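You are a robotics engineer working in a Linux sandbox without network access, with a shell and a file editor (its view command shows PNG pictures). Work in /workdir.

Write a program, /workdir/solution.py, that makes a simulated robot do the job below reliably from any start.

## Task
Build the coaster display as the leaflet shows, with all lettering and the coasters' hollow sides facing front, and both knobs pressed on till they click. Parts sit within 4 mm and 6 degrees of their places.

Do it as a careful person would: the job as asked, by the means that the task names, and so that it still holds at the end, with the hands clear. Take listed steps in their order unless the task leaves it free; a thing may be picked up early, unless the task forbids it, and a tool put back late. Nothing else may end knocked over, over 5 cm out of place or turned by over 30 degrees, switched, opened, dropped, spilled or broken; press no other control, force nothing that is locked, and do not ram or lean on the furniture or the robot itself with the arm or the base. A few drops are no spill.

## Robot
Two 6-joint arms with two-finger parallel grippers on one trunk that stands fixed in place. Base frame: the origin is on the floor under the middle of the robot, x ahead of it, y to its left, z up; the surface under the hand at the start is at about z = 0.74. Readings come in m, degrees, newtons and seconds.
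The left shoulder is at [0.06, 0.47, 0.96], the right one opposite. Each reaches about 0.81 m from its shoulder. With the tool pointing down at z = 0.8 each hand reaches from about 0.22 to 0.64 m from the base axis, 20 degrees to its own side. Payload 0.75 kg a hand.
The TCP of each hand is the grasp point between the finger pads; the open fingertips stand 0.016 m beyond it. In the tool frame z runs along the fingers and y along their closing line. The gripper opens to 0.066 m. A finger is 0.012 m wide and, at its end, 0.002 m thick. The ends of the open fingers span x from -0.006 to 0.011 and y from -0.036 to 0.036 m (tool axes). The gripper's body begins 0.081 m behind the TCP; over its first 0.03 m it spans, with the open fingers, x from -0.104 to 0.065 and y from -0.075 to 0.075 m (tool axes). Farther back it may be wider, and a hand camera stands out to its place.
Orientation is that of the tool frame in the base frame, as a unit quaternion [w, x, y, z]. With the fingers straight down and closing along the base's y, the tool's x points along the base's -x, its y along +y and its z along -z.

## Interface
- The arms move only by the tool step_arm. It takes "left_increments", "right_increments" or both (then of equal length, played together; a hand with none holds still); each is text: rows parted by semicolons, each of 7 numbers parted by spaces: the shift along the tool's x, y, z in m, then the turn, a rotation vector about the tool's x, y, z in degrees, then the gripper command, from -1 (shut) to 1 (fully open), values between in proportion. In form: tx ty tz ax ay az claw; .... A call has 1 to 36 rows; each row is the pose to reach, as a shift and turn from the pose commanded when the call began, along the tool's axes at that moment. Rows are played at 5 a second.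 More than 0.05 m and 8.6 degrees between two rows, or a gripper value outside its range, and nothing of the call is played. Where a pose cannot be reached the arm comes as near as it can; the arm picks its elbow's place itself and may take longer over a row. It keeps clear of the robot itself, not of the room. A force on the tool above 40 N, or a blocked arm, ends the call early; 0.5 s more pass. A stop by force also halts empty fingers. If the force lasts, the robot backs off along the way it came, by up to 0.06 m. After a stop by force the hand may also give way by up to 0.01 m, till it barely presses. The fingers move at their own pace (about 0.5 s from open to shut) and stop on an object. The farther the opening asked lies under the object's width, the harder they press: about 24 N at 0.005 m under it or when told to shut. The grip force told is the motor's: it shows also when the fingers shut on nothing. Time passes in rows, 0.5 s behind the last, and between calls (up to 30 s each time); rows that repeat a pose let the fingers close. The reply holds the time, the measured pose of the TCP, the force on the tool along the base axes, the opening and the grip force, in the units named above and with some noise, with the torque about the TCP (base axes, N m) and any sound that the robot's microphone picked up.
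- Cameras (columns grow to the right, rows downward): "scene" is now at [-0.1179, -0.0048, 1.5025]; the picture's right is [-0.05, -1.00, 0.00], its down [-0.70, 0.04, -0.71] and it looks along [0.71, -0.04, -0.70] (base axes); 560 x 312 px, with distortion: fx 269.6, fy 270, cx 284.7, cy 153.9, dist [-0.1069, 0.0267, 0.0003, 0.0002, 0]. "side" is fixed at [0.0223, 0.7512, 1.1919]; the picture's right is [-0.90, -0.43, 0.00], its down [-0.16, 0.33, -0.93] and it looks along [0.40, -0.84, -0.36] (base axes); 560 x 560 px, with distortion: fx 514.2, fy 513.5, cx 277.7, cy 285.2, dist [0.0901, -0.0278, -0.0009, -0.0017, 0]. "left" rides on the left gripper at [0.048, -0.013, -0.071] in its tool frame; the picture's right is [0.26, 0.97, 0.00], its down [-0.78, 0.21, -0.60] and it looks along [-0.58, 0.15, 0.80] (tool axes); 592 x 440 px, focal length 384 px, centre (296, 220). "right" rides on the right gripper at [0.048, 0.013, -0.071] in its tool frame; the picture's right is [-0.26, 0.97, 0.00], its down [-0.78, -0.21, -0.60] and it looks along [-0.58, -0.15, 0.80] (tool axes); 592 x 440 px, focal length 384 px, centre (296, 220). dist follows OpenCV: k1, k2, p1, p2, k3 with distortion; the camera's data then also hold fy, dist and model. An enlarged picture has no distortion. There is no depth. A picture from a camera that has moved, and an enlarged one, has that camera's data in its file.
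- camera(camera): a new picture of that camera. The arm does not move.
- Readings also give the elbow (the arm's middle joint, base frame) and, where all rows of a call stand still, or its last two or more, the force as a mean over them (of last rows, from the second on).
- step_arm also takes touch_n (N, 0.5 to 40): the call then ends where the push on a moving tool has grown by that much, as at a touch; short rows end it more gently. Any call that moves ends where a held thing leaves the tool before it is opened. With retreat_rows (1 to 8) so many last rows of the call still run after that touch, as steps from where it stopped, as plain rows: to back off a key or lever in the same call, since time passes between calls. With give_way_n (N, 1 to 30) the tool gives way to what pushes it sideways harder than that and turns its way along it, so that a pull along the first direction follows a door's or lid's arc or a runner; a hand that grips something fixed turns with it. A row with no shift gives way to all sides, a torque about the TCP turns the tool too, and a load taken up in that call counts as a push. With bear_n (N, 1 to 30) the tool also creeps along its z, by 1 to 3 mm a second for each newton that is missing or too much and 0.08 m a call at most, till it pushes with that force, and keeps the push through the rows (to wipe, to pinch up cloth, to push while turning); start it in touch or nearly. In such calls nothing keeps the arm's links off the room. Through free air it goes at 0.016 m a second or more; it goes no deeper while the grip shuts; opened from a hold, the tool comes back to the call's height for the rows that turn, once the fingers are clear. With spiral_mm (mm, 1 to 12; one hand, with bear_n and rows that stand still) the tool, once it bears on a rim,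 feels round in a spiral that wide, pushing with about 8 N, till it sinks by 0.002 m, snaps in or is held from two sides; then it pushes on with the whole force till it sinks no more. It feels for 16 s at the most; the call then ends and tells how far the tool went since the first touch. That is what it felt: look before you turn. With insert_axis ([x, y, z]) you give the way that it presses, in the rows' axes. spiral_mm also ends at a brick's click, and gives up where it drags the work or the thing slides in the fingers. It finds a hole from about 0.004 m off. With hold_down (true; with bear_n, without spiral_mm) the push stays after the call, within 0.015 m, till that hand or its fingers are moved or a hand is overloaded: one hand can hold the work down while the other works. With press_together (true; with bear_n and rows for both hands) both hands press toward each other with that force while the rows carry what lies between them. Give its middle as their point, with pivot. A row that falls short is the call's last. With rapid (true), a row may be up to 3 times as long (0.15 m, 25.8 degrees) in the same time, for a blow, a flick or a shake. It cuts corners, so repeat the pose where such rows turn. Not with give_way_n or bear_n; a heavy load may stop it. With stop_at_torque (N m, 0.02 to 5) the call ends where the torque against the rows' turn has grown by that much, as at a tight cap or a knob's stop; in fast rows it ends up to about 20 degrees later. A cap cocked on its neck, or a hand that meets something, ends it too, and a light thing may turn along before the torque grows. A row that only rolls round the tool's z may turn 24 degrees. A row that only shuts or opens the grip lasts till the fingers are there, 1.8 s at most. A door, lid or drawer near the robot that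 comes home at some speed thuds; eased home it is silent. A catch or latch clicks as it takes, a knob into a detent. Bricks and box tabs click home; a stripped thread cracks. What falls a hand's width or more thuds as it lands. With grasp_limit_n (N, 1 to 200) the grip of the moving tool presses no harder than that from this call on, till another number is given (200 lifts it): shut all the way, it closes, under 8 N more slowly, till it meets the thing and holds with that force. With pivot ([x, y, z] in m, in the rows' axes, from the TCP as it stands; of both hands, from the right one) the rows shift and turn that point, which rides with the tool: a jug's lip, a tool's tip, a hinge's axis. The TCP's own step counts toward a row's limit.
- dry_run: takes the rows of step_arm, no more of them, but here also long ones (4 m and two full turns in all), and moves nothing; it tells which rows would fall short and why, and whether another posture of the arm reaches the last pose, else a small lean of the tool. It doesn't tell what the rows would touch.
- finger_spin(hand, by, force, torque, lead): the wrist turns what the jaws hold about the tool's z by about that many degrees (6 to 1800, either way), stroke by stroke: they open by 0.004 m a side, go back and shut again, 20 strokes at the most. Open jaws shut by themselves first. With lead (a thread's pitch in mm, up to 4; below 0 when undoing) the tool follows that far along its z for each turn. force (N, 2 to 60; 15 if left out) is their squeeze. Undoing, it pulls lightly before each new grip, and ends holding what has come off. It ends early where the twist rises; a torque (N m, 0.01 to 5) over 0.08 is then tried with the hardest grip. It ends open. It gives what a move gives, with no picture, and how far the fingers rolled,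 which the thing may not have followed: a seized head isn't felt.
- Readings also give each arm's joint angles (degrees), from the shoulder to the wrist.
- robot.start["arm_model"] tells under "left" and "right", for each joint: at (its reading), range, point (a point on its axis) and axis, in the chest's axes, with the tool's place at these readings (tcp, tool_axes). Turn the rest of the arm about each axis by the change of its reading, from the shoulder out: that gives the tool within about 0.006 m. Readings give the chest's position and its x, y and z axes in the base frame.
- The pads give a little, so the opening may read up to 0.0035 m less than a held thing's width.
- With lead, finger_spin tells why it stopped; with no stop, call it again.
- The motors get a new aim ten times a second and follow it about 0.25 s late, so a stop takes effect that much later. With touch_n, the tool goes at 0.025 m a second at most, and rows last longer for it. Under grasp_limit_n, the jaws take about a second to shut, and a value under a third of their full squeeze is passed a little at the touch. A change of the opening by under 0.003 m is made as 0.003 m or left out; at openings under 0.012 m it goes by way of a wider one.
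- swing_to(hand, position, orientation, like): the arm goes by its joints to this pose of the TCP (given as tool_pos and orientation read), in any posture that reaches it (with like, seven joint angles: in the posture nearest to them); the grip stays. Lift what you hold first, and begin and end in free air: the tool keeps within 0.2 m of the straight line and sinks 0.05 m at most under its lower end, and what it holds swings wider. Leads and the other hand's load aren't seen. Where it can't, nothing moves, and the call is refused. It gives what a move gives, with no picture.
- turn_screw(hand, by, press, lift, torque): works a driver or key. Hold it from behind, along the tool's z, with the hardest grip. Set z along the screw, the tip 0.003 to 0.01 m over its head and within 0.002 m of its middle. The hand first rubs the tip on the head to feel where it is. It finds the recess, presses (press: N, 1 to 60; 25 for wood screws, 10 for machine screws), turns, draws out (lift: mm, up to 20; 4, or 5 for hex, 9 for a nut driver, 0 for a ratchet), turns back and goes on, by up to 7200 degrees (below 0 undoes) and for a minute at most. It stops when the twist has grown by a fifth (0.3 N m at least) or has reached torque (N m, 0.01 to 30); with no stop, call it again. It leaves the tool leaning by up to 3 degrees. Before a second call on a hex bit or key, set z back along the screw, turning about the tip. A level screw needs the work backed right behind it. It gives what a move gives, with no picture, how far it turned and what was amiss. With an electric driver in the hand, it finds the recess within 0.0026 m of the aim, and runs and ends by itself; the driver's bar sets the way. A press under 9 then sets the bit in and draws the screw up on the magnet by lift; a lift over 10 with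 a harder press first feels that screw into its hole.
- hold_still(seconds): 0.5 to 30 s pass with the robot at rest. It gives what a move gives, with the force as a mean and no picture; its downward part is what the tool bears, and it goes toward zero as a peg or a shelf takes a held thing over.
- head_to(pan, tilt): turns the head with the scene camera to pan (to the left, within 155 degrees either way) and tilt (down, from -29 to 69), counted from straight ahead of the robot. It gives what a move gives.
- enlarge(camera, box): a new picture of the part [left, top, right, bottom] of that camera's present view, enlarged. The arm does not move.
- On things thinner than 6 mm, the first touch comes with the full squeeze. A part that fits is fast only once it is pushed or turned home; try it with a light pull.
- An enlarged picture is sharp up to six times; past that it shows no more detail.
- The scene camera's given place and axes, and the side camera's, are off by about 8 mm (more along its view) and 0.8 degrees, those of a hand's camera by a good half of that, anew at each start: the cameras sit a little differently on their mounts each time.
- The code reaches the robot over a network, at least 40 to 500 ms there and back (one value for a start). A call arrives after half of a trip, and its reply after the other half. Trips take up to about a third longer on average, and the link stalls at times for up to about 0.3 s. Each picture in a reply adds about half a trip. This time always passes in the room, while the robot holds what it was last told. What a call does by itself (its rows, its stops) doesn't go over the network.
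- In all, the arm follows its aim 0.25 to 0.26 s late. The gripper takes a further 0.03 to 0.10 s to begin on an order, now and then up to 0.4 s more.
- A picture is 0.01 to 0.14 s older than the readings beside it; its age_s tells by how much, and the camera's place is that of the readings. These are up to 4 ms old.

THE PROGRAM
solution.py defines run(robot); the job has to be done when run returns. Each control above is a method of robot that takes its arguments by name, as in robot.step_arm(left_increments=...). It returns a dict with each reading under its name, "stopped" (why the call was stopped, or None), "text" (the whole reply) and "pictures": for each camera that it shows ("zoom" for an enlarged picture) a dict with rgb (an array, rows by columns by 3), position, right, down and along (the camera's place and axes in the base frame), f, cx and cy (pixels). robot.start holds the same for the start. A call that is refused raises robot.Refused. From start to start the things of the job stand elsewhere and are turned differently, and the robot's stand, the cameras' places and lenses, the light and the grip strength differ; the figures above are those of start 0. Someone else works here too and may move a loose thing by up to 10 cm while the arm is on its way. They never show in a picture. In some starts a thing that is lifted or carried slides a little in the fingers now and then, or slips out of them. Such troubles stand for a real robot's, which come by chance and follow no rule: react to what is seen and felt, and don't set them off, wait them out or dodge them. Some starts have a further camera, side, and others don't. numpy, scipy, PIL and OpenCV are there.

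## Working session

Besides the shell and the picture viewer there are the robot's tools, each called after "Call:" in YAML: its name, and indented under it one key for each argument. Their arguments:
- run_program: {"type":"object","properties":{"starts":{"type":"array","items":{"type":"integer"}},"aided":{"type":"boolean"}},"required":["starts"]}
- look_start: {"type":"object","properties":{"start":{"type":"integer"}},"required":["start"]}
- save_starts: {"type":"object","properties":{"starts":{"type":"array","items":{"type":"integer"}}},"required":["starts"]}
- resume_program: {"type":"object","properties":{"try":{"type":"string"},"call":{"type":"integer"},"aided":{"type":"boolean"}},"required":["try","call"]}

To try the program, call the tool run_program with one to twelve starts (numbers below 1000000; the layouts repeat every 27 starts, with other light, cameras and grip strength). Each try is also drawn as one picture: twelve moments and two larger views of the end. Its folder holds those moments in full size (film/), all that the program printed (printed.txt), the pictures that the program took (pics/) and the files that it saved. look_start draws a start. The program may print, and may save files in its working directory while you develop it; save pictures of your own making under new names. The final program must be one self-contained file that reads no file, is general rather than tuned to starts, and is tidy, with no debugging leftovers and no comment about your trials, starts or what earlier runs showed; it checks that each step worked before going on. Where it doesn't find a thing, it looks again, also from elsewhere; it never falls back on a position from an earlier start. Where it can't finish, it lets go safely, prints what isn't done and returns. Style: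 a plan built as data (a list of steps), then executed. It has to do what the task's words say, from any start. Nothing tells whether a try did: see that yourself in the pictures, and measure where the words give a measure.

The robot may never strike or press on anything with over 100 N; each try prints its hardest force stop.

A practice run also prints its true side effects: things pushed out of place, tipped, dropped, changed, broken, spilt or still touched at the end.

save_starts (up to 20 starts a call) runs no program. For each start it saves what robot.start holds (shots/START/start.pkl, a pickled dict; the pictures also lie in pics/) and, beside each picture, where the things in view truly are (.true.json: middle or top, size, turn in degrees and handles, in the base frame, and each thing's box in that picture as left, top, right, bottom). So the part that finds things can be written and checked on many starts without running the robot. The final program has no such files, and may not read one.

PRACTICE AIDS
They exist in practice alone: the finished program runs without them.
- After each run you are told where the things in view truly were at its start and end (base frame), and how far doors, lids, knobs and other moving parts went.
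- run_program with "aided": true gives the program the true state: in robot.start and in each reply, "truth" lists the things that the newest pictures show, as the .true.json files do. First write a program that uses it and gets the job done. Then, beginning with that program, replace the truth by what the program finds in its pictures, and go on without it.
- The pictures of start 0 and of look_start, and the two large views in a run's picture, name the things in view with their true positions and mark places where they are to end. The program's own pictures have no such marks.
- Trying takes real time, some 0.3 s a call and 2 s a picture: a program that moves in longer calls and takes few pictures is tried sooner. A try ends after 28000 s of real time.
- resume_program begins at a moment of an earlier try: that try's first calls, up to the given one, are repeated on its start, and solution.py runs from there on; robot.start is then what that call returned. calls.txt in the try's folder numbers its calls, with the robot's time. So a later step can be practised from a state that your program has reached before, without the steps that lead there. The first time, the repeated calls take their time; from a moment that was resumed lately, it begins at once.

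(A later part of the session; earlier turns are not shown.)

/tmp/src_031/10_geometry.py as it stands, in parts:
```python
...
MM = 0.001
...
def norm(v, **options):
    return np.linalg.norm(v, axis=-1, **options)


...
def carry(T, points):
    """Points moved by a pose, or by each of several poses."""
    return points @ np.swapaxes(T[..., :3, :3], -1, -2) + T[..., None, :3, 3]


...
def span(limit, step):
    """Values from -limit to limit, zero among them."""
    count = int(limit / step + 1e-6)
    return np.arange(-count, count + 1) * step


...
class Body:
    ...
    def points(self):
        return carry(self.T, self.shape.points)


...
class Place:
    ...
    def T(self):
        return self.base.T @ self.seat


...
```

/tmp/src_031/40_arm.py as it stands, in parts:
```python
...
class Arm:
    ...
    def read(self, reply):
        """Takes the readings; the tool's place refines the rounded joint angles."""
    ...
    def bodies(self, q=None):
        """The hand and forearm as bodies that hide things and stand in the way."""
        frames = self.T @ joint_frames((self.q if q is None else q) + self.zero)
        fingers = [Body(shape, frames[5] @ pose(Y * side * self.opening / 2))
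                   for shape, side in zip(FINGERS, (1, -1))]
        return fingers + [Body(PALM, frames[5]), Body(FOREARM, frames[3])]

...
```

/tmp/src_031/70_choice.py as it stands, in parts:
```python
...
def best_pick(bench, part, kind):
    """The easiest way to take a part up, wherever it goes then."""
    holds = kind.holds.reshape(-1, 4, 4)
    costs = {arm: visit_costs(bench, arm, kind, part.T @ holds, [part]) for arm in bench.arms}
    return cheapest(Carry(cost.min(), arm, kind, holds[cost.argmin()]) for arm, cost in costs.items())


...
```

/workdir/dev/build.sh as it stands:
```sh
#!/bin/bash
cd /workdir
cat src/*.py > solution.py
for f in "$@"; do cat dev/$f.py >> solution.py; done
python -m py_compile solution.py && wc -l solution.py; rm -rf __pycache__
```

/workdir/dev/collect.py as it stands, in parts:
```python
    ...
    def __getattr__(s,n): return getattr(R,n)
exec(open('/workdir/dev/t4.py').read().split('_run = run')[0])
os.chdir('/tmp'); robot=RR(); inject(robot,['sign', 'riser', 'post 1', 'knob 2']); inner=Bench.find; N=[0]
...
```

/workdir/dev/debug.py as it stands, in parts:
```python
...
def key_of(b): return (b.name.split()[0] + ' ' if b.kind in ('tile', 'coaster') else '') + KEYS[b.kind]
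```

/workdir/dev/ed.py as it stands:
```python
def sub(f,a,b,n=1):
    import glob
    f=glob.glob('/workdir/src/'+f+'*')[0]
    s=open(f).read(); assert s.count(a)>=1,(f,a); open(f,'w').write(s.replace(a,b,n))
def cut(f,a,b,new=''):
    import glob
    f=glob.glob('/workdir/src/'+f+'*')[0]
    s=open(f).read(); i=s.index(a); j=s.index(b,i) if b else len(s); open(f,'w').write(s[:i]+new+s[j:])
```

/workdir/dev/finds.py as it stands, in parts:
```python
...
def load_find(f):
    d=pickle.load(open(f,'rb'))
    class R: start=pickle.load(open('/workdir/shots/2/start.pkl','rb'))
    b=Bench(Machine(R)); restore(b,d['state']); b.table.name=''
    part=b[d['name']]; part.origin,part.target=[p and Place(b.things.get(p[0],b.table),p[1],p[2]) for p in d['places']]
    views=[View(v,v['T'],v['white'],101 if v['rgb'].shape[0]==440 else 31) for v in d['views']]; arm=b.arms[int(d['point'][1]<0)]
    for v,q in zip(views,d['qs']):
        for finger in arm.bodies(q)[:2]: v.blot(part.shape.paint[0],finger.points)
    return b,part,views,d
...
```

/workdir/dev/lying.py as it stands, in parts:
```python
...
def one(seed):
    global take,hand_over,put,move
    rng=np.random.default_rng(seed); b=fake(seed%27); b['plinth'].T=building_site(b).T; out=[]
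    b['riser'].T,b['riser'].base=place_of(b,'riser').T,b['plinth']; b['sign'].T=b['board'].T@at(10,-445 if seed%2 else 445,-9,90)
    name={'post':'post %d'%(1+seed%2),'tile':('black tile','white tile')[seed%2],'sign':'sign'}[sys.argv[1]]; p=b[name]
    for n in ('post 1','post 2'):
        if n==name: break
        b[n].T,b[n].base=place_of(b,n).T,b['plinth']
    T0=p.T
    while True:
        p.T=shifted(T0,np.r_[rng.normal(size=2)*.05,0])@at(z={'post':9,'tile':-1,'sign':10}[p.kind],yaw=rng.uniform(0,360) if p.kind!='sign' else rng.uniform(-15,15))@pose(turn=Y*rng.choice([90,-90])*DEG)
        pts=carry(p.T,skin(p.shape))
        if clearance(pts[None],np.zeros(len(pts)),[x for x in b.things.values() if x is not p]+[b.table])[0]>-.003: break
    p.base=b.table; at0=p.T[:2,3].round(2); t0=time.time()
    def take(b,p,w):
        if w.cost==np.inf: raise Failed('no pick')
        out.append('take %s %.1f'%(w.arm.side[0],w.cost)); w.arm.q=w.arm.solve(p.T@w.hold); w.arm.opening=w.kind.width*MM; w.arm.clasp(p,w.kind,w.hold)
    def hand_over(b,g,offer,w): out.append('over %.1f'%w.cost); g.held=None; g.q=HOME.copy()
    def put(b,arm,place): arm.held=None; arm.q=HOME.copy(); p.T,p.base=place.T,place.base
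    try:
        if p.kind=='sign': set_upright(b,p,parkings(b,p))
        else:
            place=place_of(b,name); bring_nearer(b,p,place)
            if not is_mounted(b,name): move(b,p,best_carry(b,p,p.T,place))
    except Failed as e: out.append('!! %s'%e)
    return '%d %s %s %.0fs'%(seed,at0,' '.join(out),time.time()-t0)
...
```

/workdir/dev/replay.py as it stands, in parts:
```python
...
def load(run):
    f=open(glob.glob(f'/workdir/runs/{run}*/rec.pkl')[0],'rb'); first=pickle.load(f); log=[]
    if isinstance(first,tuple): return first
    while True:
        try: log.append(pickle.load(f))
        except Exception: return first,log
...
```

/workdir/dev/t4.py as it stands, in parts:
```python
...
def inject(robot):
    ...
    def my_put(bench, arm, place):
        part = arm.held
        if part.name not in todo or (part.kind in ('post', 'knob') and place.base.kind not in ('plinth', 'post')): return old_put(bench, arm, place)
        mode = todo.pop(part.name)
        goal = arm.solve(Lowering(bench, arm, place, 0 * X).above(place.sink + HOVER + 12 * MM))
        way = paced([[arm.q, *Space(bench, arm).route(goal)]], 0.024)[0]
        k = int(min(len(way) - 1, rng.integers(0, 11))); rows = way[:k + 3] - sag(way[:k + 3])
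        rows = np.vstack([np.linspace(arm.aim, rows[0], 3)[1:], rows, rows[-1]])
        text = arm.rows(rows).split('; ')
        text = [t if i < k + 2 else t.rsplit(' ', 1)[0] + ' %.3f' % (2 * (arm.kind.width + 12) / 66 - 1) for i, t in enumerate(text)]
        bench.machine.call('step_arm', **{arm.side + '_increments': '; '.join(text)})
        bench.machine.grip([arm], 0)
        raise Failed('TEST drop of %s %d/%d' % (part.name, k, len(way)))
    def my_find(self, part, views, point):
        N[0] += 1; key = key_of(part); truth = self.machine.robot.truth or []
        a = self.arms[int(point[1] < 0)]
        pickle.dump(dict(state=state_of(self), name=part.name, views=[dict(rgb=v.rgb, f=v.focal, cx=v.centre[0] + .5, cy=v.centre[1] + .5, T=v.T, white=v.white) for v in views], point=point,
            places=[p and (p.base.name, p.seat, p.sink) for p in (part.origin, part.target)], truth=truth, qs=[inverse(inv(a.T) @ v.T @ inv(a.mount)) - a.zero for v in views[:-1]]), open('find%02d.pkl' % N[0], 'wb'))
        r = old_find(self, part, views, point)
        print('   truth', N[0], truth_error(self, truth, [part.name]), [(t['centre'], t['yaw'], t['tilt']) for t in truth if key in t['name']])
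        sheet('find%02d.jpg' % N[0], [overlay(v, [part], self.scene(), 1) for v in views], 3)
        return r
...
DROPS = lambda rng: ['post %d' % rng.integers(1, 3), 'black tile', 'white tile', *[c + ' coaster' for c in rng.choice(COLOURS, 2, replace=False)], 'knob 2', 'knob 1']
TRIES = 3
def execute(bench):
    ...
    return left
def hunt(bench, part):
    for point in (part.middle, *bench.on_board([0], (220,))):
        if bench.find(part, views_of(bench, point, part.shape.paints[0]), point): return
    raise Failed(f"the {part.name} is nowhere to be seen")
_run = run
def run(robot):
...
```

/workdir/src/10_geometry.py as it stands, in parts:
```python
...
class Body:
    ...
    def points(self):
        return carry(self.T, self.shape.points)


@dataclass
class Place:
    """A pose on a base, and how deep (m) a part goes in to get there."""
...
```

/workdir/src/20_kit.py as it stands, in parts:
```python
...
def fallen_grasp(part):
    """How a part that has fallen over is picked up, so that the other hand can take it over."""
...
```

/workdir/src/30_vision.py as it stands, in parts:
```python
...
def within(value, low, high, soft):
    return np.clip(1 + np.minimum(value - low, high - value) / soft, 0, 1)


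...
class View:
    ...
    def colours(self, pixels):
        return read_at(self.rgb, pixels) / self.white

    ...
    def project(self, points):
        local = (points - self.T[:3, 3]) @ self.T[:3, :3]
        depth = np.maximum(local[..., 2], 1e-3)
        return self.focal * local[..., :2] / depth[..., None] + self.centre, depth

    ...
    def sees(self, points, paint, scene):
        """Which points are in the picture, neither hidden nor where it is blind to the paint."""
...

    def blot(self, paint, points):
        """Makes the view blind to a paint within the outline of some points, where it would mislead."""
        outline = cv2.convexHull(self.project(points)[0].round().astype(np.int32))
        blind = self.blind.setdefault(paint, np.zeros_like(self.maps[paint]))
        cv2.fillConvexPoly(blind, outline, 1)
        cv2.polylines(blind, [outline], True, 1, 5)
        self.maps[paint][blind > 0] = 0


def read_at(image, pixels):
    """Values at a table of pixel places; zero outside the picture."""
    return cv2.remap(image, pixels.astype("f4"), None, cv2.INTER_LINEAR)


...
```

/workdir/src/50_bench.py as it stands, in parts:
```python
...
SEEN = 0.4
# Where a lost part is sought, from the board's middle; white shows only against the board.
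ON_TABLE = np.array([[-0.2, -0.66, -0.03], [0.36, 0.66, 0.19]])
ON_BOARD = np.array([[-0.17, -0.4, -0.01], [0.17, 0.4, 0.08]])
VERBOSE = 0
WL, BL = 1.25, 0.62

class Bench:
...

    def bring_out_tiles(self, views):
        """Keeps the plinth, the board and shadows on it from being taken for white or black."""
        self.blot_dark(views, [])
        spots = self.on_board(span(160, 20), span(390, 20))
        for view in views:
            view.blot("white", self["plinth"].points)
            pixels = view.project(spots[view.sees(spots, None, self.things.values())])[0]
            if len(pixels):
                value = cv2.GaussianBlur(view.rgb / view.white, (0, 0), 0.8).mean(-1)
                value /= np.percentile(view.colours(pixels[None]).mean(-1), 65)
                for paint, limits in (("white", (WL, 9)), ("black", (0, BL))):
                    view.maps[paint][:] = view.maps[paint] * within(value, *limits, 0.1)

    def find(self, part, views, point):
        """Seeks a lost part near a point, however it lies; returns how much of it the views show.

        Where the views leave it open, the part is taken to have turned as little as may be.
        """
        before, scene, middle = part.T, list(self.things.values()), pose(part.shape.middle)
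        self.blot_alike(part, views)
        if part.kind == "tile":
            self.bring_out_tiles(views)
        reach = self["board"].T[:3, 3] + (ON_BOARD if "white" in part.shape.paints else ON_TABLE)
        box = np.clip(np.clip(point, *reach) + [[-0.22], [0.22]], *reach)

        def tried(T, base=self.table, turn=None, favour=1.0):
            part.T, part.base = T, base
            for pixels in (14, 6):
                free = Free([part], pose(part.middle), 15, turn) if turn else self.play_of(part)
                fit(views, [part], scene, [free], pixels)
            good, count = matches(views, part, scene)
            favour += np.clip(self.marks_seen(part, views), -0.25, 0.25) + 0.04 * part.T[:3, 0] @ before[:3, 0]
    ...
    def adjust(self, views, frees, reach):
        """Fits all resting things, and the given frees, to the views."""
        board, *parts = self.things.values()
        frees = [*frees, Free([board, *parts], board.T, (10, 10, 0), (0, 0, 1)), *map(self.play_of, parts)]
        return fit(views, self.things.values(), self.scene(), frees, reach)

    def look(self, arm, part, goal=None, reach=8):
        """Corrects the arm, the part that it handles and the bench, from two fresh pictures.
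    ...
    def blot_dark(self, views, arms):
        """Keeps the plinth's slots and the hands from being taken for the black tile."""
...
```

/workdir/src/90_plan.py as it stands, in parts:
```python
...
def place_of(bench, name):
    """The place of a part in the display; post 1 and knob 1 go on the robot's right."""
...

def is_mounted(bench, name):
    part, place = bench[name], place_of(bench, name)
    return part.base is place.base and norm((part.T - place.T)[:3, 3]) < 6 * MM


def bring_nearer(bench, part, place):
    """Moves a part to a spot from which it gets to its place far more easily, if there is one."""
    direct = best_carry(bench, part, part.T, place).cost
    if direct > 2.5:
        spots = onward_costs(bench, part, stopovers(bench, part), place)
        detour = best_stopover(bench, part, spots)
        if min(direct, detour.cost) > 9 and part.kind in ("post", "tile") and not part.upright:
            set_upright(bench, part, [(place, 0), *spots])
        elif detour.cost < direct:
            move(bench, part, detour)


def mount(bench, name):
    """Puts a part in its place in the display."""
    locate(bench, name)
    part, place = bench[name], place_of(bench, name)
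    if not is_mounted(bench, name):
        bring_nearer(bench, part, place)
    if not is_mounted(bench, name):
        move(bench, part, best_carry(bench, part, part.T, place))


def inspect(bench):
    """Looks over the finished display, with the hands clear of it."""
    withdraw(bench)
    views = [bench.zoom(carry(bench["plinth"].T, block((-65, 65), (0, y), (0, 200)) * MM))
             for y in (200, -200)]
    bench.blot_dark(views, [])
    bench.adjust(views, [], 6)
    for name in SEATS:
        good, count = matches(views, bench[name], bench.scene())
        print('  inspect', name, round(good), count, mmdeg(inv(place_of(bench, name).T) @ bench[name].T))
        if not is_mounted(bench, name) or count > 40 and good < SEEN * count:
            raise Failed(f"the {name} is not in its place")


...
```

View /workdir/dev/b.png

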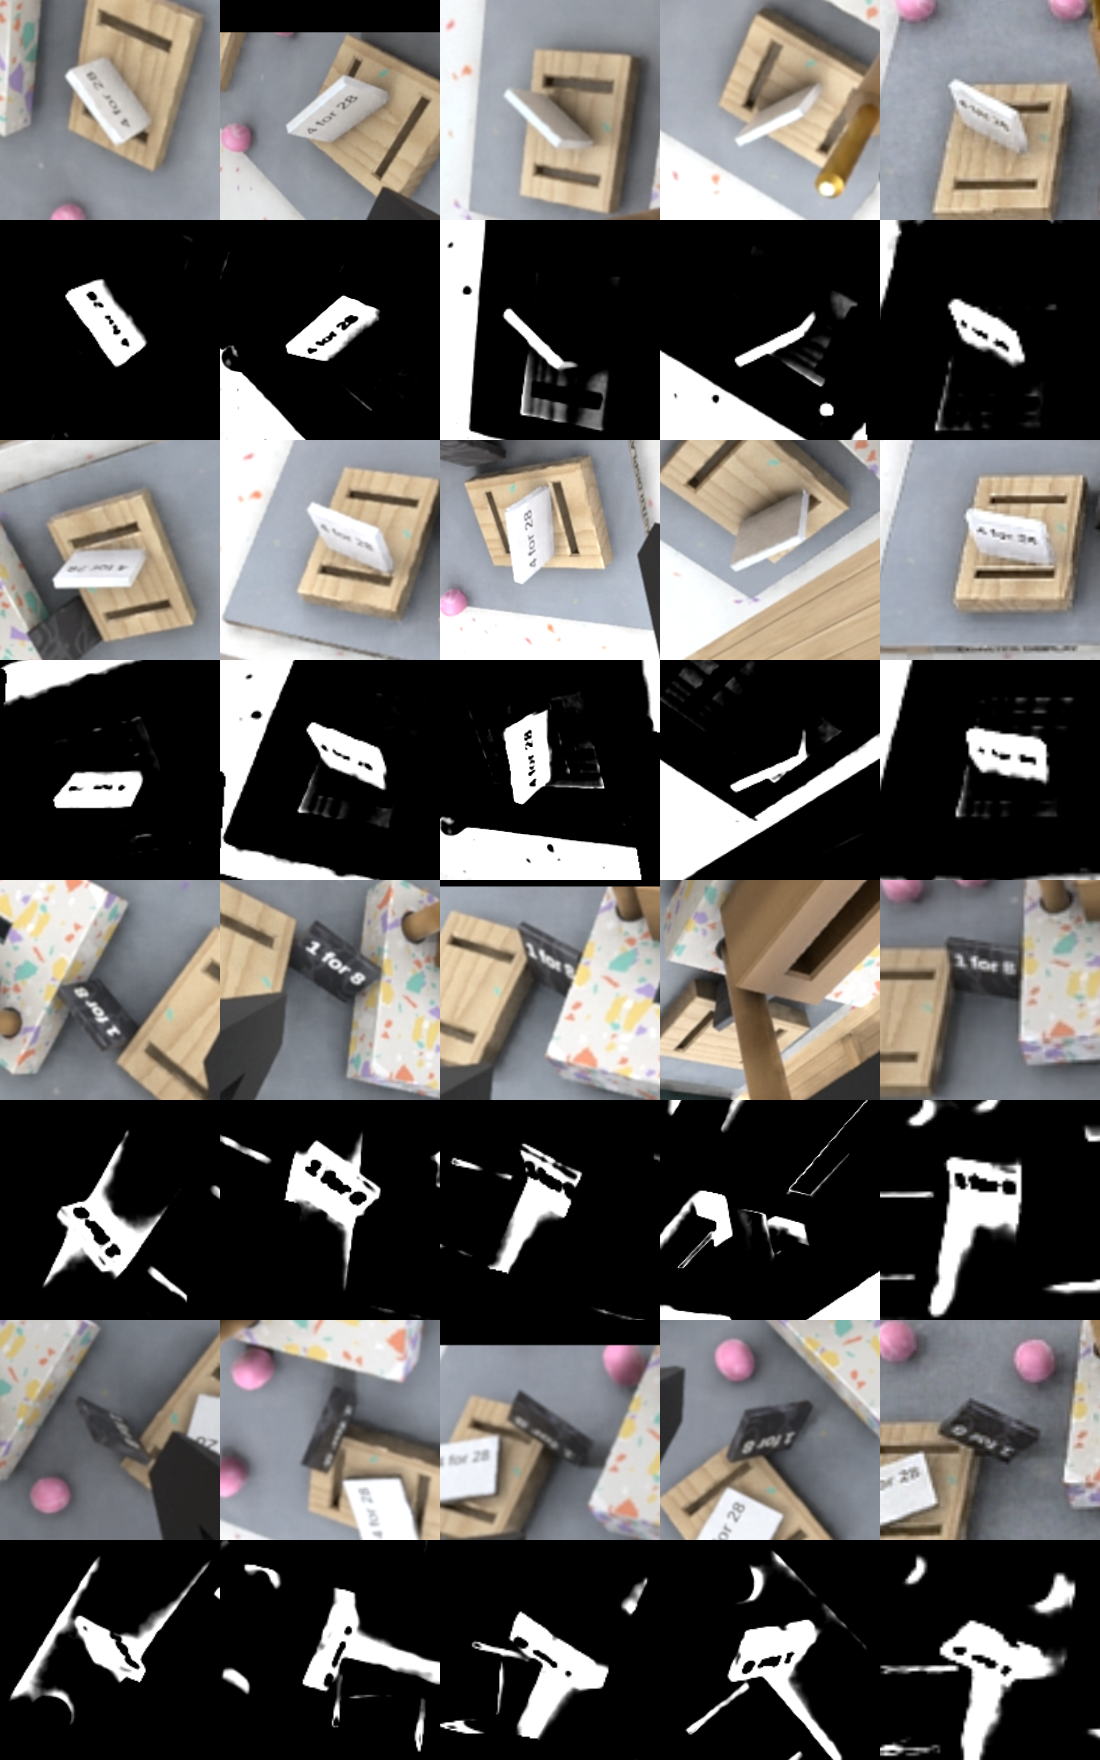

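```bash
cd /workdir; python - <<'E'
exec(open('dev/ed.py').read())
cut('50','    def bring_out_tiles','    def find(self','''    def bring_out_tiles(self, views):
        """Keeps table, plinth, board and shadows from being taken for a white or a black tile."""
        self.blot_dark(views, [])
        spots = self.on_board(span(170, 10), span(400, 10))
        for view in views:
            on_board = spots[view.sees(spots, None, self.things.values())]
            if len(on_board):
                value = cv2.GaussianBlur(view.rgb / view.white, (0, 0), 0.8).mean(-1)
                value /= np.percentile(view.colours(view.project(on_board)[0][None]).mean(-1), 65)
                for paint, limits in (("white", (WL, 9)), ("black", (0, BL))):
                    like = view.maps[paint] * within(value, *limits, 0.1)
                    view.maps[paint][:] = cv2.morphologyEx(like, cv2.MORPH_CLOSE, np.ones((CL, CL)))
                view.blot("white", on_board, outside=True)
            view.blot("white", self["plinth"].points)

''')
sub('50','WL, BL = 1.25, 0.62','WL, BL, CL = 1.25, 0.62, 5')
sub('50','''        reach = self["board"].T[:3, 3] + (ON_BOARD if "white" in part.shape.paints else ON_TABLE)
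        box = np.clip(np.clip(point, *reach) + [[-0.22], [0.22]], *reach)''','''        limits = self["board"].T[:3, 3] + TABLE_SPACE
        box = np.clip(np.clip(point, *limits) + [[-0.22], [0.22]], *limits)''')
sub('50','''# Where a lost part is sought, from the board's middle; white shows only against the board.
ON_TABLE = np.array([[-0.2, -0.66, -0.03], [0.36, 0.66, 0.19]])
ON_BOARD = np.array([[-0.17, -0.4, -0.01], [0.17, 0.4, 0.08]])
''','''TABLE_SPACE = np.array([[-0.2, -0.66, -0.03], [0.36, 0.66, 0.19]])      # from the board's middle
''')
cut('30','    def blot(self, paint, points):','def read_at','''    def blot(self, paint, points, outside=False):
        """Makes the view blind to a paint inside or outside the outline of some points."""
        outline = cv2.convexHull(self.project(points)[0].round().astype(np.int32))
        area = cv2.fillConvexPoly(np.zeros_like(self.maps[paint]), outline, 1) ^ outside
        self.blind[paint] = self.blind.get(paint, 0) | cv2.polylines(area, [outline], True, 1, 5)
        self.maps[paint][self.blind[paint] > 0] = 0


''')
E
cat > dev/tilefinds.py <<'E'
import sys
params=[eval(a) for a in sys.argv[1:]]
__name__='x'
exec(open('/workdir/dev/finds.py').read())
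from multiprocessing import Pool
real=print; print=lambda *a:None
files=[f for f in sorted(glob.glob('/workdir/dev/finds/*.pkl')) if 'tile' in pickle.load(open(f,'rb'))['name']]
def one(a):
    f,p=a; globals().update(p)
    b,part,views,d=load_find(f); s=b.find(part,views,d['point'])
    t=[t for t in d['truth'] if key_of(part) in t['name']][0]
    ok=norm(part.middle-t['centre'])<.028 and abs(np.degrees(np.arccos(min(1,part.T[2,2])))-t['tilt'])<10
    return '%s%.2f'%('+' if ok else '-',s)
real(' '.join(f.split('start')[1][:-4].replace('_0','.').replace('_','.') for f in files))
with Pool(2) as P:
    for p in params: real(' '.join(P.map(one,[(f,p) for f in files])),p)
E
python dev/tilefinds.py 'dict(WL=1.25,BL=.62,CL=5)' 'dict(WL=1.15,BL=.5,CL=5)' 'dict(WL=1.15,BL=.55,CL=9)' 'dict(WL=1.25,BL=.45,CL=7)'
```

```text
111.4 110.2 110.3 110.4 110.5 110.6 110.7 110.8 110.9 134.2 134.3 134.4 134.5 134.6 150.2 150.3 150.4 150.5 161.3 161.4 161.5 161.6 161.7 161.8 161.9 161.10
027_start56 ['top 2613 3.67', 'top 3834 4.04', 'near 4530 1.43']
027_start69 ['top 2726 4.19', 'top 3826 4.00', 'near 4530 1.45']
026_start60 ['top 2758 3.50', 'top 3790 3.86', 'near 4308 1.83']
026_start72 ['top 2606 4.00', 'top 3944 4.25', 'near 4530 1.48']
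025_start64 ['top 2629 4.00', 'top 3969 4.65', 'near 4530 1.85']
027_start80 ['top 2623 3.33', 'top 4069 3.12', 'near 4530 1.80']Traceback (most recent call last):
  File "/workdir/dev/tilefinds.py", line 16, in <module>
    for p in params: real(' '.join(P.map(one,[(f,p) for f in files])),p)
                                   ~~~~~^^^^^^^^^^^^^^^^^^^^^^^^^^^^
    return self._map_async(func, iterable, mapstar, chunksize).get()
           ~~~~~~~~~~~~~~~~~~~~~~~~~~~~~~~~~~~~~~~~~~~~~~~~~~~~~~~^^
    raise self._value
    put(task)
    ~~~^^^^^^
    self._send_bytes(_ForkingPickler.dumps(obj))
                     ~~~~~~~~~~~~~~~~~~~~~^^^^^
    cls(buf, protocol).dump(obj)
    ~~~~~~~~~~~~~~~~~~~~~~~^^^^^
_pickle.PicklingError: Can't pickle <function one at 0x7fccc668a700>: attribute lookup one on x failed
```

```bash
cd /workdir; python - <<'E'
s=open('dev/tilefinds.py').read()
s=s.replace("from multiprocessing","__name__='__main__'\nfrom multiprocessing")
open('dev/tilefinds.py','w').write(s)
E
timeout 570 python dev/tilefinds.py 'dict(WL=1.25,BL=.62,CL=5)' 'dict(WL=1.15,BL=.5,CL=5)' 'dict(WL=1.15,BL=.55,CL=9)' 'dict(WL=1.25,BL=.45,CL=7)'
```

```text
111.4 110.2 110.3 110.4 110.5 110.6 110.7 110.8 110.9 134.2 134.3 134.4 134.5 134.6 150.2 150.3 150.4 150.5 161.3 161.4 161.5 161.6 161.7 161.8 161.9 161.10
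```

```bash
cd /workdir; pkill -f tilefinds; free -m | head -2; export OMP_NUM_THREADS=1 OPENBLAS_NUM_THREADS=1; time timeout 100 python dev/finds.py 031_start134_03 031_start161_07 2>&1 | cut -c1-200
```

```text
               total        used        free      shared  buff/cache   available
Mem:            3984         373        3352          13         514        3610
031_start134_03.pkl
   find white tile 6/142 65/179 64/179 113/0 63/1 63/1 2/142 49/93 65/179 72/179 113/0 2/58
   find white tile 115/1 45/92 71/180 47/90 63/1 42/90 65/179 44/90 127/0 -23/9
   found 164.68729 254 1.3972433510748712 [392.92 246.06 765.27   0.03   0.16 -30.5 ]
  => 0.65 [0.39 0.25 0.79] tilt 0 {(0.409, 0.252, 0.786, -120.0, 0)} 8 s
031_start161_07.pkl
   find white tile 29/99 131/0 84/179 18/75 42/78 46/91 46/96 131/0 46/90 53/90 81/179 -8/119
   find white tile 131/0 48/94 83/180 47/81 70/0 41/84 74/180 41/96 145/0 2/7
   found 155.90344 183 1.8196250934050044 [386.4  230.51 764.66   0.01   0.17 -12.2 ]
  => 0.85 [0.39 0.23 0.79] tilt 0 {(0.386, 0.247, 0.786, -102.0, 0)} 8 s
real	0m17.617s
user	0m16.465s
sys	0m0.910s
```

```bash
cd /workdir; python - <<'E'
s=open('dev/tilefinds.py').read()
s=s[:s.index('with Pool')]+"for p in params: real(' '.join(one((f,p)) for f in files),p,flush=True)\n"
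open('dev/tilefinds.py','w').write(s)
E
export OMP_NUM_THREADS=1 OPENBLAS_NUM_THREADS=1
(timeout 560 python dev/tilefinds.py 'dict(WL=1.25,BL=.62,CL=5)' 'dict(WL=1.15,BL=.5,CL=5)' > /tmp/o1 &  timeout 560 python dev/tilefinds.py 'dict(WL=1.15,BL=.55,CL=9)' 'dict(WL=1.25,BL=.45,CL=7)' > /tmp/o2; wait); cat /tmp/o1; tail -n +2 /tmp/o2
```

```text
111.4 110.2 110.3 110.4 110.5 110.6 110.7 110.8 110.9 134.2 134.3 134.4 134.5 134.6 150.2 150.3 150.4 150.5 161.3 161.4 161.5 161.6 161.7 161.8 161.9 161.10
+0.89 +0.98 +1.00 +0.98 +0.99 +0.79 -0.56 +0.79 +0.77 +0.81 +0.65 +0.70 +0.65 +0.69 +0.93 +0.72 -0.77 +0.74 +0.69 -0.43 +0.67 +0.46 +0.85 +0.72 +0.87 +0.74 {'WL': 1.25, 'BL': 0.62, 'CL': 5}
+0.72 +0.98 +1.00 +0.99 +1.00 +0.77 +0.73 +0.77 +0.74 +0.66 +0.76 +0.76 +0.76 +0.75 +0.90 +0.60 -0.46 +0.68 -0.55 +0.57 +0.67 -0.46 +0.82 +0.74 +0.85 +0.74 {'WL': 1.15, 'BL': 0.5, 'CL': 5}
+0.84 +0.96 +0.99 +0.97 +0.99 +0.81 +0.79 +0.80 +0.79 +0.78 +0.76 +0.75 +0.76 +0.75 +0.92 +0.72 +0.77 +0.63 +0.51 -0.43 +0.67 +0.63 +0.82 +0.76 +0.86 -0.43 {'WL': 1.15, 'BL': 0.55, 'CL': 9}
+0.73 +0.98 +1.00 +0.98 +0.99 +0.71 +0.65 +0.70 +0.62 +0.54 +0.65 +0.70 +0.65 +0.69 +0.92 -0.73 -0.70 -0.68 +0.67 +0.59 +0.64 +0.58 +0.85 +0.71 +0.88 -0.59 {'WL': 1.25, 'BL': 0.45, 'CL': 7}
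```

```bash
cd /workdir; python - <<'E'
exec(open('dev/ed.py').read())
sub('50','\nWL, BL, CL = 1.25, 0.62, 5','')
sub('50','(("white", (WL, 9)), ("black", (0, BL)))','(("white", (1.17, 9)), ("black", (0, 0.58)))')
sub('50','np.ones((CL, CL))','np.ones((7, 7))')
sub('90','''        if min(direct, detour.cost) > 9 and part.kind in ("post", "tile") and not part.upright:
''','''        fallen = part.kind in ("post", "tile") and not part.upright
        if fallen and max(9, best_pick(bench, part, fallen_grasp(part)).cost) < min(direct, detour.cost):
''')
E
grep -E 'inspect' runs/031_start150/log.txt | head -12
```

```text
  inspect riser 109 130 [  -0.79    0.28   -0.06   -0.     -0.03 -179.98]
  inspect post 1 64 68 [  3.07  -1.6   -0.46   0.02  -0.69 -59.67]
  inspect post 2 49 50 [  0.74   0.1    0.01   0.23   0.28 150.29]
  inspect black tile 46 46 [ 0.02 -0.54 -0.13 -0.02 -0.51 -0.18]
  inspect white tile 43 59 [ 0.15  0.33  0.07 -0.1  -0.66 -0.05]
  inspect purple coaster 62 63 [ 3.41  3.59 -4.74 30.82  0.82 -0.48]
  inspect riser 110 130 [  -0.84    0.28   -0.     -0.     -0.03 -179.97]
  inspect post 1 63 67 [  3.21  -1.64  -0.42   0.05  -0.72 -59.66]
  inspect post 2 47 49 [  0.71   0.17   0.06   0.39   0.3  150.29]
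  inspect black tile 46 46 [-0.03 -0.51 -0.08 -0.02 -0.49 -0.19]
  inspect white tile 43 59 [-0.01  0.35  0.14 -0.12 -0.5  -0.09]
  inspect purple coaster 62 64 [ 3.67  3.61 -5.09 31.49  1.08 -0.63]
```

View /workdir/runs/031_start150/film.png

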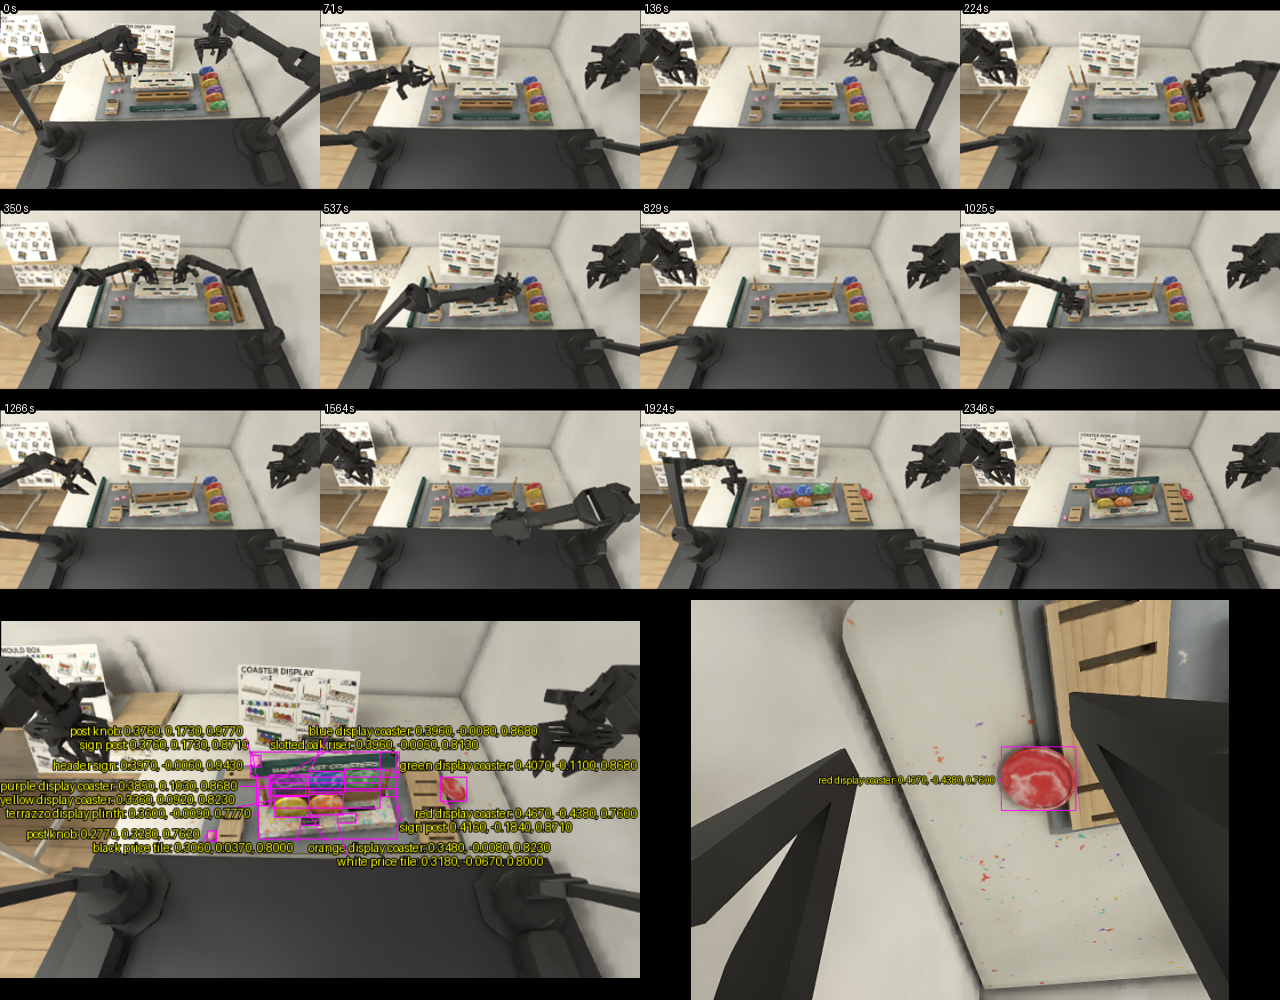

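```bash
cd /workdir; python - <<'E'
exec(open('dev/ed.py').read())
sub('50','''        board, *parts = self.things.values()
        frees = [*frees, Free''','''        board, *parts = self.things.values()
        for part in parts:
            if part.target and part.target.sink and part.rests_in(part.target):
                part.T = part.target.T
        frees = [*frees, Free''')
sub('10','''        return carry(self.T, self.shape.points)
''','''        return carry(self.T, self.shape.points)

    def rests_in(self, place):
        return self.base is place.base and norm((self.T - place.T)[:3, 3]) < 7 * MM
''')
cut('90','def is_mounted(','def bring_nearer')
sub('90','''    if not is_mounted(bench, name):
        bring_nearer(bench, part, place)
    if not is_mounted(bench, name):
''','''    if not part.rests_in(place):
        bring_nearer(bench, part, place)
    if not part.rests_in(place):
''')
sub('90','if not is_mounted(bench, name) or','if not bench[name].rests_in(place_of(bench, name)) or')
s=open('dev/t4.py').read()
s=s[:s.index('DROPS = ')]+"DROPS = lambda rng: ['post %d' % rng.integers(1, 3), 'black tile', 'white tile', ('sign', 'sign', 'riser')[rng.integers(3)]]\n"+s[s.index('TRIES = 3'):s.index('def hunt')]+s[s.index('_run = run'):]
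s=s.replace("for v in views[:-1]]), open","for v in views]), open").replace("rng.integers(0, 11)","rng.integers(0, 8)").replace("* 1e4))","* 1e4) + 1)")
open('dev/t4.py','w').write(s)
s=open('dev/finds.py').read()
s=s.replace("        for finger in arm.bodies(q)[:2]:","        for finger in arm.bodies(q)[:2*int(v.size[1]==440)]:")
open('dev/finds.py','w').write(s)
E
sed -i 's/is_mounted(b,name)/p.rests_in(place)/' dev/lying.py; grep -n is_mounted -r dev/*.py src; dev/build.sh debug t3 t4
```

```text
2380 solution.py
```

Call:
run_program:
  starts: [110,134,111,143,161,83]
  aided: true

```text
start 110: the program ran to its end; ended at 1396 s after 656 calls; force stops 0; side effects: none; picture: runs/032_start110/film.png
truly, at the start (base frame, m): terrazzo display plinth middle [0.501, 0.001, 0.777], turned -89.0 degrees; slotted oak riser middle [0.376, -0.001, 0.771], turned -89.0 degrees; purple display coaster middle [0.394, -0.321, 0.8], turned -89.0 degrees; blue display coaster middle [0.556, -0.302, 0.8], turned -89.0 degrees; green display coaster middle [0.286, -0.323, 0.8], turned -89.0 degrees; yellow display coaster middle [0.448, -0.304, 0.8], turned -89.0 degrees; orange display coaster middle [0.34, -0.306, 0.8], turned -89.0 degrees; red display coaster middle [0.502, -0.319, 0.8], turned -89.0 degrees; sign post middle [0.525, 0.341, 0.852], turned -89.0 degrees; sign post middle [0.526, 0.271, 0.852], turned -89.0 degrees; header sign middle [0.296, -0.002, 0.769], turned -89.0 degrees; black price tile middle [0.346, 0.303, 0.774], turned -89.0 degrees; white price tile middle [0.286, 0.302, 0.774], turned -89.0 degrees; post knob middle [0.435, 0.34, 0.762], turned -89.0 degrees; post knob middle [0.418, 0.241, 0.762], turned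 -166.0 degrees; coaster display work board middle [0.416, -0.001, 0.753], turned -89.0 degrees
truly, at the end (base frame, m): terrazzo display plinth middle [0.377, 0.001, 0.777], turned -88.0 degrees; slotted oak riser middle [0.414, 0.002, 0.813], turned -88.0 degrees; purple display coaster middle [0.393, -0.321, 0.8], turned -89.0 degrees; blue display coaster middle [0.555, -0.302, 0.8], turned -89.0 degrees; green display coaster middle [0.285, -0.323, 0.8], turned -89.0 degrees; yellow display coaster middle [0.447, -0.304, 0.8], turned -89.0 degrees; orange display coaster middle [0.339, -0.306, 0.8], turned -89.0 degrees; red display coaster middle [0.501, -0.319, 0.8], turned -89.0 degrees; sign post middle [0.806, 0.486, 0.748], turned 17.0 degrees; sign post middle [0.419, -0.178, 0.871], turned -161.0 degrees; header sign middle [0.418, 0.444, 0.76], turned -179.0 degrees; black price tile middle [0.345, 0.303, 0.774], turned -89.0 degrees; white price tile middle [0.285, 0.302, 0.774], turned -89.0 degrees; post knob middle [0.434, 0.34, 0.762], turned -89.0 degrees; post knob middle [0.417, 0.241, 0.762], turned -166.0 degrees
Trouble: TEST drop of riser 5/42. 94 | Trouble: the left hand did not close on the riser. 137 | Trouble: TEST drop of post 2 1/51. 459 | Trouble: the post 2 is nowhere to be seen. 559 | Trouble: the post 2 is nowhere to be seen. 643 | Trouble: GAVE UP ['post 2'] 656 | UNDONE mount ('post 2',)

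start 134: the program ran to its end; ended at 1891 s after 1202 calls; force stops 0; side effects: none; picture: runs/032_start134/film.png
truly, at the start (base frame, m): terrazzo display plinth middle [0.574, -0.045, 0.777], turned 88.0 degrees; slotted oak riser middle [0.462, -0.131, 0.771], turned 93.0 degrees; purple display coaster middle [0.488, -0.376, 0.8], turned -89.0 degrees; blue display coaster middle [0.65, -0.356, 0.8], turned -89.0 degrees; green display coaster middle [0.38, -0.378, 0.8], turned -89.0 degrees; yellow display coaster middle [0.542, -0.358, 0.8], turned -89.0 degrees; orange display coaster middle [0.434, -0.361, 0.8], turned -89.0 degrees; red display coaster middle [0.596, -0.373, 0.8], turned -89.0 degrees; sign post middle [0.613, 0.288, 0.852], turned -89.0 degrees; sign post middle [0.615, 0.218, 0.852], turned -89.0 degrees; header sign middle [0.387, -0.058, 0.769], turned -89.0 degrees; black price tile middle [0.434, 0.248, 0.774], turned -89.0 degrees; white price tile middle [0.374, 0.247, 0.774], turned -89.0 degrees; post knob middle [0.531, 0.333, 0.762], turned 139.0 degrees; post knob middle [0.533, 0.226, 0.762], turned -35.0 degrees; coaster display work board middle [0.507, -0.055, 0.753], turned -89.0 degrees
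truly, at the end (base frame, m): terrazzo display plinth middle [0.411, -0.024, 0.777], turned 94.0 degrees; slotted oak riser middle [0.374, -0.026, 0.813], turned 94.0 degrees; purple display coaster middle [0.381, -0.133, 0.868], turned 94.0 degrees; blue display coaster middle [0.374, -0.024, 0.868], turned 94.0 degrees; green display coaster middle [0.367, 0.08, 0.868], turned 94.0 degrees; yellow display coaster middle [0.431, -0.132, 0.823], turned 94.0 degrees; orange display coaster middle [0.423, -0.021, 0.823], turned 94.0 degrees; red display coaster middle [0.416, 0.08, 0.823], turned 94.0 degrees; sign post middle [0.361, 0.153, 0.871], turned -47.0 degrees; sign post middle [0.387, -0.206, 0.871], turned -156.0 degrees; header sign middle [0.374, -0.027, 0.943], turned 94.0 degrees; black price tile middle [0.491, 0.231, 0.752], turned -20.0 degrees; white price tile middle [0.456, 0.032, 0.8], turned 94.0 degrees; post knob middle [0.361, 0.153, 0.977], turned 37.0 degrees; post knob middle [0.387, -0.206, 0.977], turned -108.0 degrees
Trouble: TEST drop of sign 1/32. 135 | Trouble: TEST drop of post 2 4/14. 430 | Trouble: TEST drop of black tile 5/43. 521 | Trouble: no hand can move the black tile. 564 | Trouble: no hand can move the black tile. 579 | Trouble: GAVE UP ['black tile'] 593 | Trouble: TEST drop of white tile 0/42. 611 | Trouble: the right hand does not get to the blue coaster. 739 | Trouble: the black tile is not in its place. 1161 | Trouble: the black tile is not in its place. 1176 | Trouble: the black tile is not in its place. 1191 | Trouble: GAVE UP [] 1202 | UNDONE mount ('black tile',)

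start 111: the program ran to its end; ended at 740 s after 429 calls; force stops 0; side effects: none; picture: runs/032_start111/film.png
truly, at the start (base frame, m): terrazzo display plinth middle [0.546, 0.003, 0.777], turned -89.0 degrees; slotted oak riser middle [0.421, 0.001, 0.771], turned -89.0 degrees; purple display coaster middle [0.44, -0.319, 0.8], turned -89.0 degrees; blue display coaster middle [0.601, -0.3, 0.8], turned -89.0 degrees; green display coaster middle [0.332, -0.321, 0.8], turned -89.0 degrees; yellow display coaster middle [0.493, -0.302, 0.8], turned -89.0 degrees; orange display coaster middle [0.385, -0.304, 0.8], turned -89.0 degrees; red display coaster middle [0.548, -0.317, 0.8], turned -89.0 degrees; sign post middle [0.57, 0.344, 0.852], turned -89.0 degrees; sign post middle [0.571, 0.274, 0.852], turned -89.0 degrees; header sign middle [0.341, -0.001, 0.769], turned -89.0 degrees; black price tile middle [0.39, 0.305, 0.774], turned -89.0 degrees; white price tile middle [0.33, 0.304, 0.774], turned -89.0 degrees; post knob middle [0.481, 0.317, 0.762], turned 106.0 degrees; post knob middle [0.481, 0.272, 0.762], turned -89.0 degrees; coaster display work board middle [0.461, 0.002, 0.753], turned -89.0 degrees
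truly, at the end (base frame, m): terrazzo display plinth middle [0.381, -0.005, 0.777], turned -91.0 degrees; slotted oak riser middle [0.418, -0.005, 0.813], turned -91.0 degrees; purple display coaster middle [0.439, -0.319, 0.8], turned -89.0 degrees; blue display coaster middle [0.601, -0.3, 0.8], turned -89.0 degrees; green display coaster middle [0.331, -0.321, 0.8], turned -89.0 degrees; yellow display coaster middle [0.493, -0.302, 0.8], turned -89.0 degrees; orange display coaster middle [0.385, -0.304, 0.8], turned -89.0 degrees; red display coaster middle [0.547, -0.317, 0.8], turned -89.0 degrees; sign post middle [0.569, 0.344, 0.852], turned -89.0 degrees; sign post middle [0.645, 0.057, 0.755], turned -28.0 degrees; header sign middle [0.462, 0.447, 0.76], turned -179.0 degrees; black price tile middle [0.39, 0.306, 0.774], turned -89.0 degrees; white price tile middle [0.33, 0.304, 0.774], turned -89.0 degrees; post knob middle [0.48, 0.317, 0.762], turned 106.0 degrees; post knob middle [0.48, 0.272, 0.762], turned -89.0 degrees
Trouble: TEST drop of riser 6/35. 94 | Trouble: TEST drop of post 1 6/27. 371 | Trouble: no hand can move the post 1. 400 | Trouble: no hand can move the post 1. 415 | Trouble: GAVE UP ['post 1'] 429 | UNDONE mount ('post 1',)

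start 143: the program ran to its end; ended at 2147 s after 1236 calls; force stops 0; side effects: none; picture: runs/032_start143/film.png
truly, at the start (base frame, m): terrazzo display plinth middle [0.553, -0.011, 0.777], turned -91.0 degrees; slotted oak riser middle [0.393, 0.047, 0.771], turned -91.0 degrees; purple display coaster middle [0.433, -0.328, 0.8], turned -91.0 degrees; blue display coaster middle [0.595, -0.316, 0.8], turned -91.0 degrees; green display coaster middle [0.325, -0.326, 0.8], turned -91.0 degrees; yellow display coaster middle [0.487, -0.314, 0.8], turned -91.0 degrees; orange display coaster middle [0.379, -0.311, 0.8], turned -91.0 degrees; red display coaster middle [0.541, -0.331, 0.8], turned -91.0 degrees; sign post middle [0.591, 0.328, 0.852], turned -91.0 degrees; sign post middle [0.59, 0.258, 0.852], turned -91.0 degrees; header sign middle [0.348, -0.006, 0.769], turned -91.0 degrees; black price tile middle [0.411, 0.298, 0.774], turned -91.0 degrees; white price tile middle [0.351, 0.299, 0.774], turned -91.0 degrees; post knob middle [0.522, 0.375, 0.762], turned 97.0 degrees; post knob middle [0.516, 0.258, 0.762], turned -80.0 degrees; coaster display work board middle [0.468, -0.009, 0.753], turned -91.0 degrees
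truly, at the end (base frame, m): terrazzo display plinth middle [0.375, 0.003, 0.777], turned -88.0 degrees; slotted oak riser middle [0.413, 0.005, 0.813], turned -88.0 degrees; purple display coaster middle [0.41, 0.108, 0.868], turned -88.0 degrees; blue display coaster middle [0.413, 0.004, 0.868], turned -88.0 degrees; green display coaster middle [0.415, -0.098, 0.868], turned -88.0 degrees; yellow display coaster middle [0.36, 0.109, 0.823], turned -88.0 degrees; orange display coaster middle [0.364, 0.0, 0.823], turned -88.0 degrees; red display coaster middle [0.367, -0.1, 0.823], turned -88.0 degrees; sign post middle [0.407, 0.184, 0.871], turned -83.0 degrees; sign post middle [0.418, -0.175, 0.871], turned -32.0 degrees; header sign middle [0.413, 0.005, 0.943], turned -88.0 degrees; black price tile middle [0.326, 0.055, 0.8], turned -88.0 degrees; white price tile middle [0.329, -0.051, 0.8], turned -88.0 degrees; post knob middle [0.407, 0.184, 0.977], turned 161.0 degrees; post knob middle [0.418, -0.175, 0.977], turned 73.0 degrees
Trouble: TEST drop of sign 3/36. 136 | Trouble: TEST drop of post 1 5/57. 346 | Trouble: TEST drop of white tile 1/37. 555 | Trouble: TEST drop of black tile 1/42. 668 | BUILT

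start 161: the program ran to its end; ended at 2430 s after 1298 calls; force stops 0; side effects: cd price white on the floor; picture: runs/032_start161/film.png
truly, at the start (base frame, m): terrazzo display plinth middle [0.574, -0.045, 0.777], turned 88.0 degrees; slotted oak riser middle [0.462, -0.131, 0.771], turned 93.0 degrees; purple display coaster middle [0.488, -0.376, 0.8], turned -89.0 degrees; blue display coaster middle [0.65, -0.356, 0.8], turned -89.0 degrees; green display coaster middle [0.38, -0.378, 0.8], turned -89.0 degrees; yellow display coaster middle [0.542, -0.358, 0.8], turned -89.0 degrees; orange display coaster middle [0.434, -0.361, 0.8], turned -89.0 degrees; red display coaster middle [0.596, -0.373, 0.8], turned -89.0 degrees; sign post middle [0.613, 0.288, 0.852], turned -89.0 degrees; sign post middle [0.615, 0.218, 0.852], turned -89.0 degrees; header sign middle [0.387, -0.058, 0.769], turned -89.0 degrees; black price tile middle [0.434, 0.248, 0.774], turned -89.0 degrees; white price tile middle [0.374, 0.247, 0.774], turned -89.0 degrees; post knob middle [0.531, 0.333, 0.762], turned 139.0 degrees; post knob middle [0.533, 0.226, 0.762], turned -35.0 degrees; coaster display work board middle [0.507, -0.055, 0.753], turned -89.0 degrees
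truly, at the end (base frame, m): terrazzo display plinth middle [0.408, -0.026, 0.777], turned 93.0 degrees; slotted oak riser middle [0.371, -0.027, 0.813], turned 93.0 degrees; purple display coaster middle [0.376, -0.136, 0.868], turned 93.0 degrees; blue display coaster middle [0.371, -0.025, 0.868], turned 93.0 degrees; green display coaster middle [0.367, 0.081, 0.868], turned 93.0 degrees; yellow display coaster middle [0.425, -0.134, 0.823], turned 93.0 degrees; orange display coaster middle [0.421, -0.024, 0.823], turned 93.0 degrees; red display coaster middle [0.416, 0.083, 0.823], turned 93.0 degrees; sign post middle [0.363, 0.152, 0.871], turned -113.0 degrees; sign post middle [0.379, -0.207, 0.871], turned -172.0 degrees; header sign middle [0.372, -0.028, 0.943], turned 93.0 degrees; black price tile middle [0.459, -0.076, 0.8], turned -87.0 degrees; white price tile middle [0.323, -0.008, 0.025], turned 16.0 degrees; post knob middle [0.363, 0.153, 0.977], turned -84.0 degrees; post knob middle [0.379, -0.207, 0.977], turned 130.0 degrees
Trouble: TEST drop of sign 1/32. 133 | Trouble: TEST drop of post 1 1/27. 353 | Trouble: TEST drop of black tile 7/44. 487 | Trouble: no hand can move the black tile. 516 | Trouble: TEST drop of white tile 2/42. 614 | Trouble: the white tile is nowhere to be seen. 704 | Trouble: the white tile is nowhere to be seen. 790 | Trouble: GAVE UP ['white tile'] 803 | Trouble: the white tile is not in its place. 1260 | Trouble: the white tile is not in its place. 1274 | Trouble: the white tile is not in its place. 1288 | Trouble: GAVE UP [] 1298 | UNDONE mount ('white tile',)

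start 83: the program ran to its end; ended at 1860 s after 1105 calls; force stops 0; side effects: none; picture: runs/032_start83/film.png
truly, at the start (base frame, m): terrazzo display plinth middle [0.501, 0.001, 0.777], turned -89.0 degrees; slotted oak riser middle [0.376, -0.001, 0.771], turned -89.0 degrees; purple display coaster middle [0.394, -0.321, 0.8], turned -89.0 degrees; blue display coaster middle [0.556, -0.302, 0.8], turned -89.0 degrees; green display coaster middle [0.286, -0.323, 0.8], turned -89.0 degrees; yellow display coaster middle [0.448, -0.304, 0.8], turned -89.0 degrees; orange display coaster middle [0.34, -0.306, 0.8], turned -89.0 degrees; red display coaster middle [0.502, -0.319, 0.8], turned -89.0 degrees; sign post middle [0.525, 0.342, 0.852], turned -89.0 degrees; sign post middle [0.526, 0.272, 0.852], turned -89.0 degrees; header sign middle [0.296, -0.002, 0.769], turned -89.0 degrees; black price tile middle [0.346, 0.303, 0.774], turned -89.0 degrees; white price tile middle [0.286, 0.302, 0.774], turned -89.0 degrees; post knob middle [0.435, 0.34, 0.762], turned -89.0 degrees; post knob middle [0.418, 0.241, 0.762], turned -166.0 degrees; coaster display work board middle [0.416, 0.0, 0.753], turned -89.0 degrees
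truly, at the end (base frame, m): terrazzo display plinth middle [0.356, 0.011, 0.777], turned -87.0 degrees; slotted oak riser middle [0.393, 0.013, 0.813], turned -87.0 degrees; purple display coaster middle [0.388, 0.121, 0.868], turned -87.0 degrees; blue display coaster middle [0.392, 0.012, 0.868], turned -88.0 degrees; green display coaster middle [0.397, -0.09, 0.868], turned -87.0 degrees; yellow display coaster middle [0.339, 0.117, 0.823], turned -87.0 degrees; orange display coaster middle [0.343, 0.013, 0.823], turned -87.0 degrees; red display coaster middle [0.348, -0.093, 0.823], turned -87.0 degrees; sign post middle [0.384, 0.192, 0.871], turned 160.0 degrees; sign post middle [0.402, -0.167, 0.871], turned -150.0 degrees; header sign middle [0.393, 0.013, 0.943], turned -87.0 degrees; black price tile middle [0.305, 0.061, 0.8], turned -87.0 degrees; white price tile middle [0.31, -0.044, 0.8], turned -87.0 degrees; post knob middle [0.384, 0.192, 0.977], turned -12.0 degrees; post knob middle [0.402, -0.167, 0.977], turned -93.0 degrees
Trouble: TEST drop of sign 7/34. 134 | Trouble: TEST drop of post 2 1/9. 384 | Trouble: TEST drop of white tile 2/24. 501 | Trouble: step_arm was refused: row 1 steps farther than a row can; nothing moved. 541 | Trouble: TEST drop of black tile 4/39. 621 | BUILT
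```

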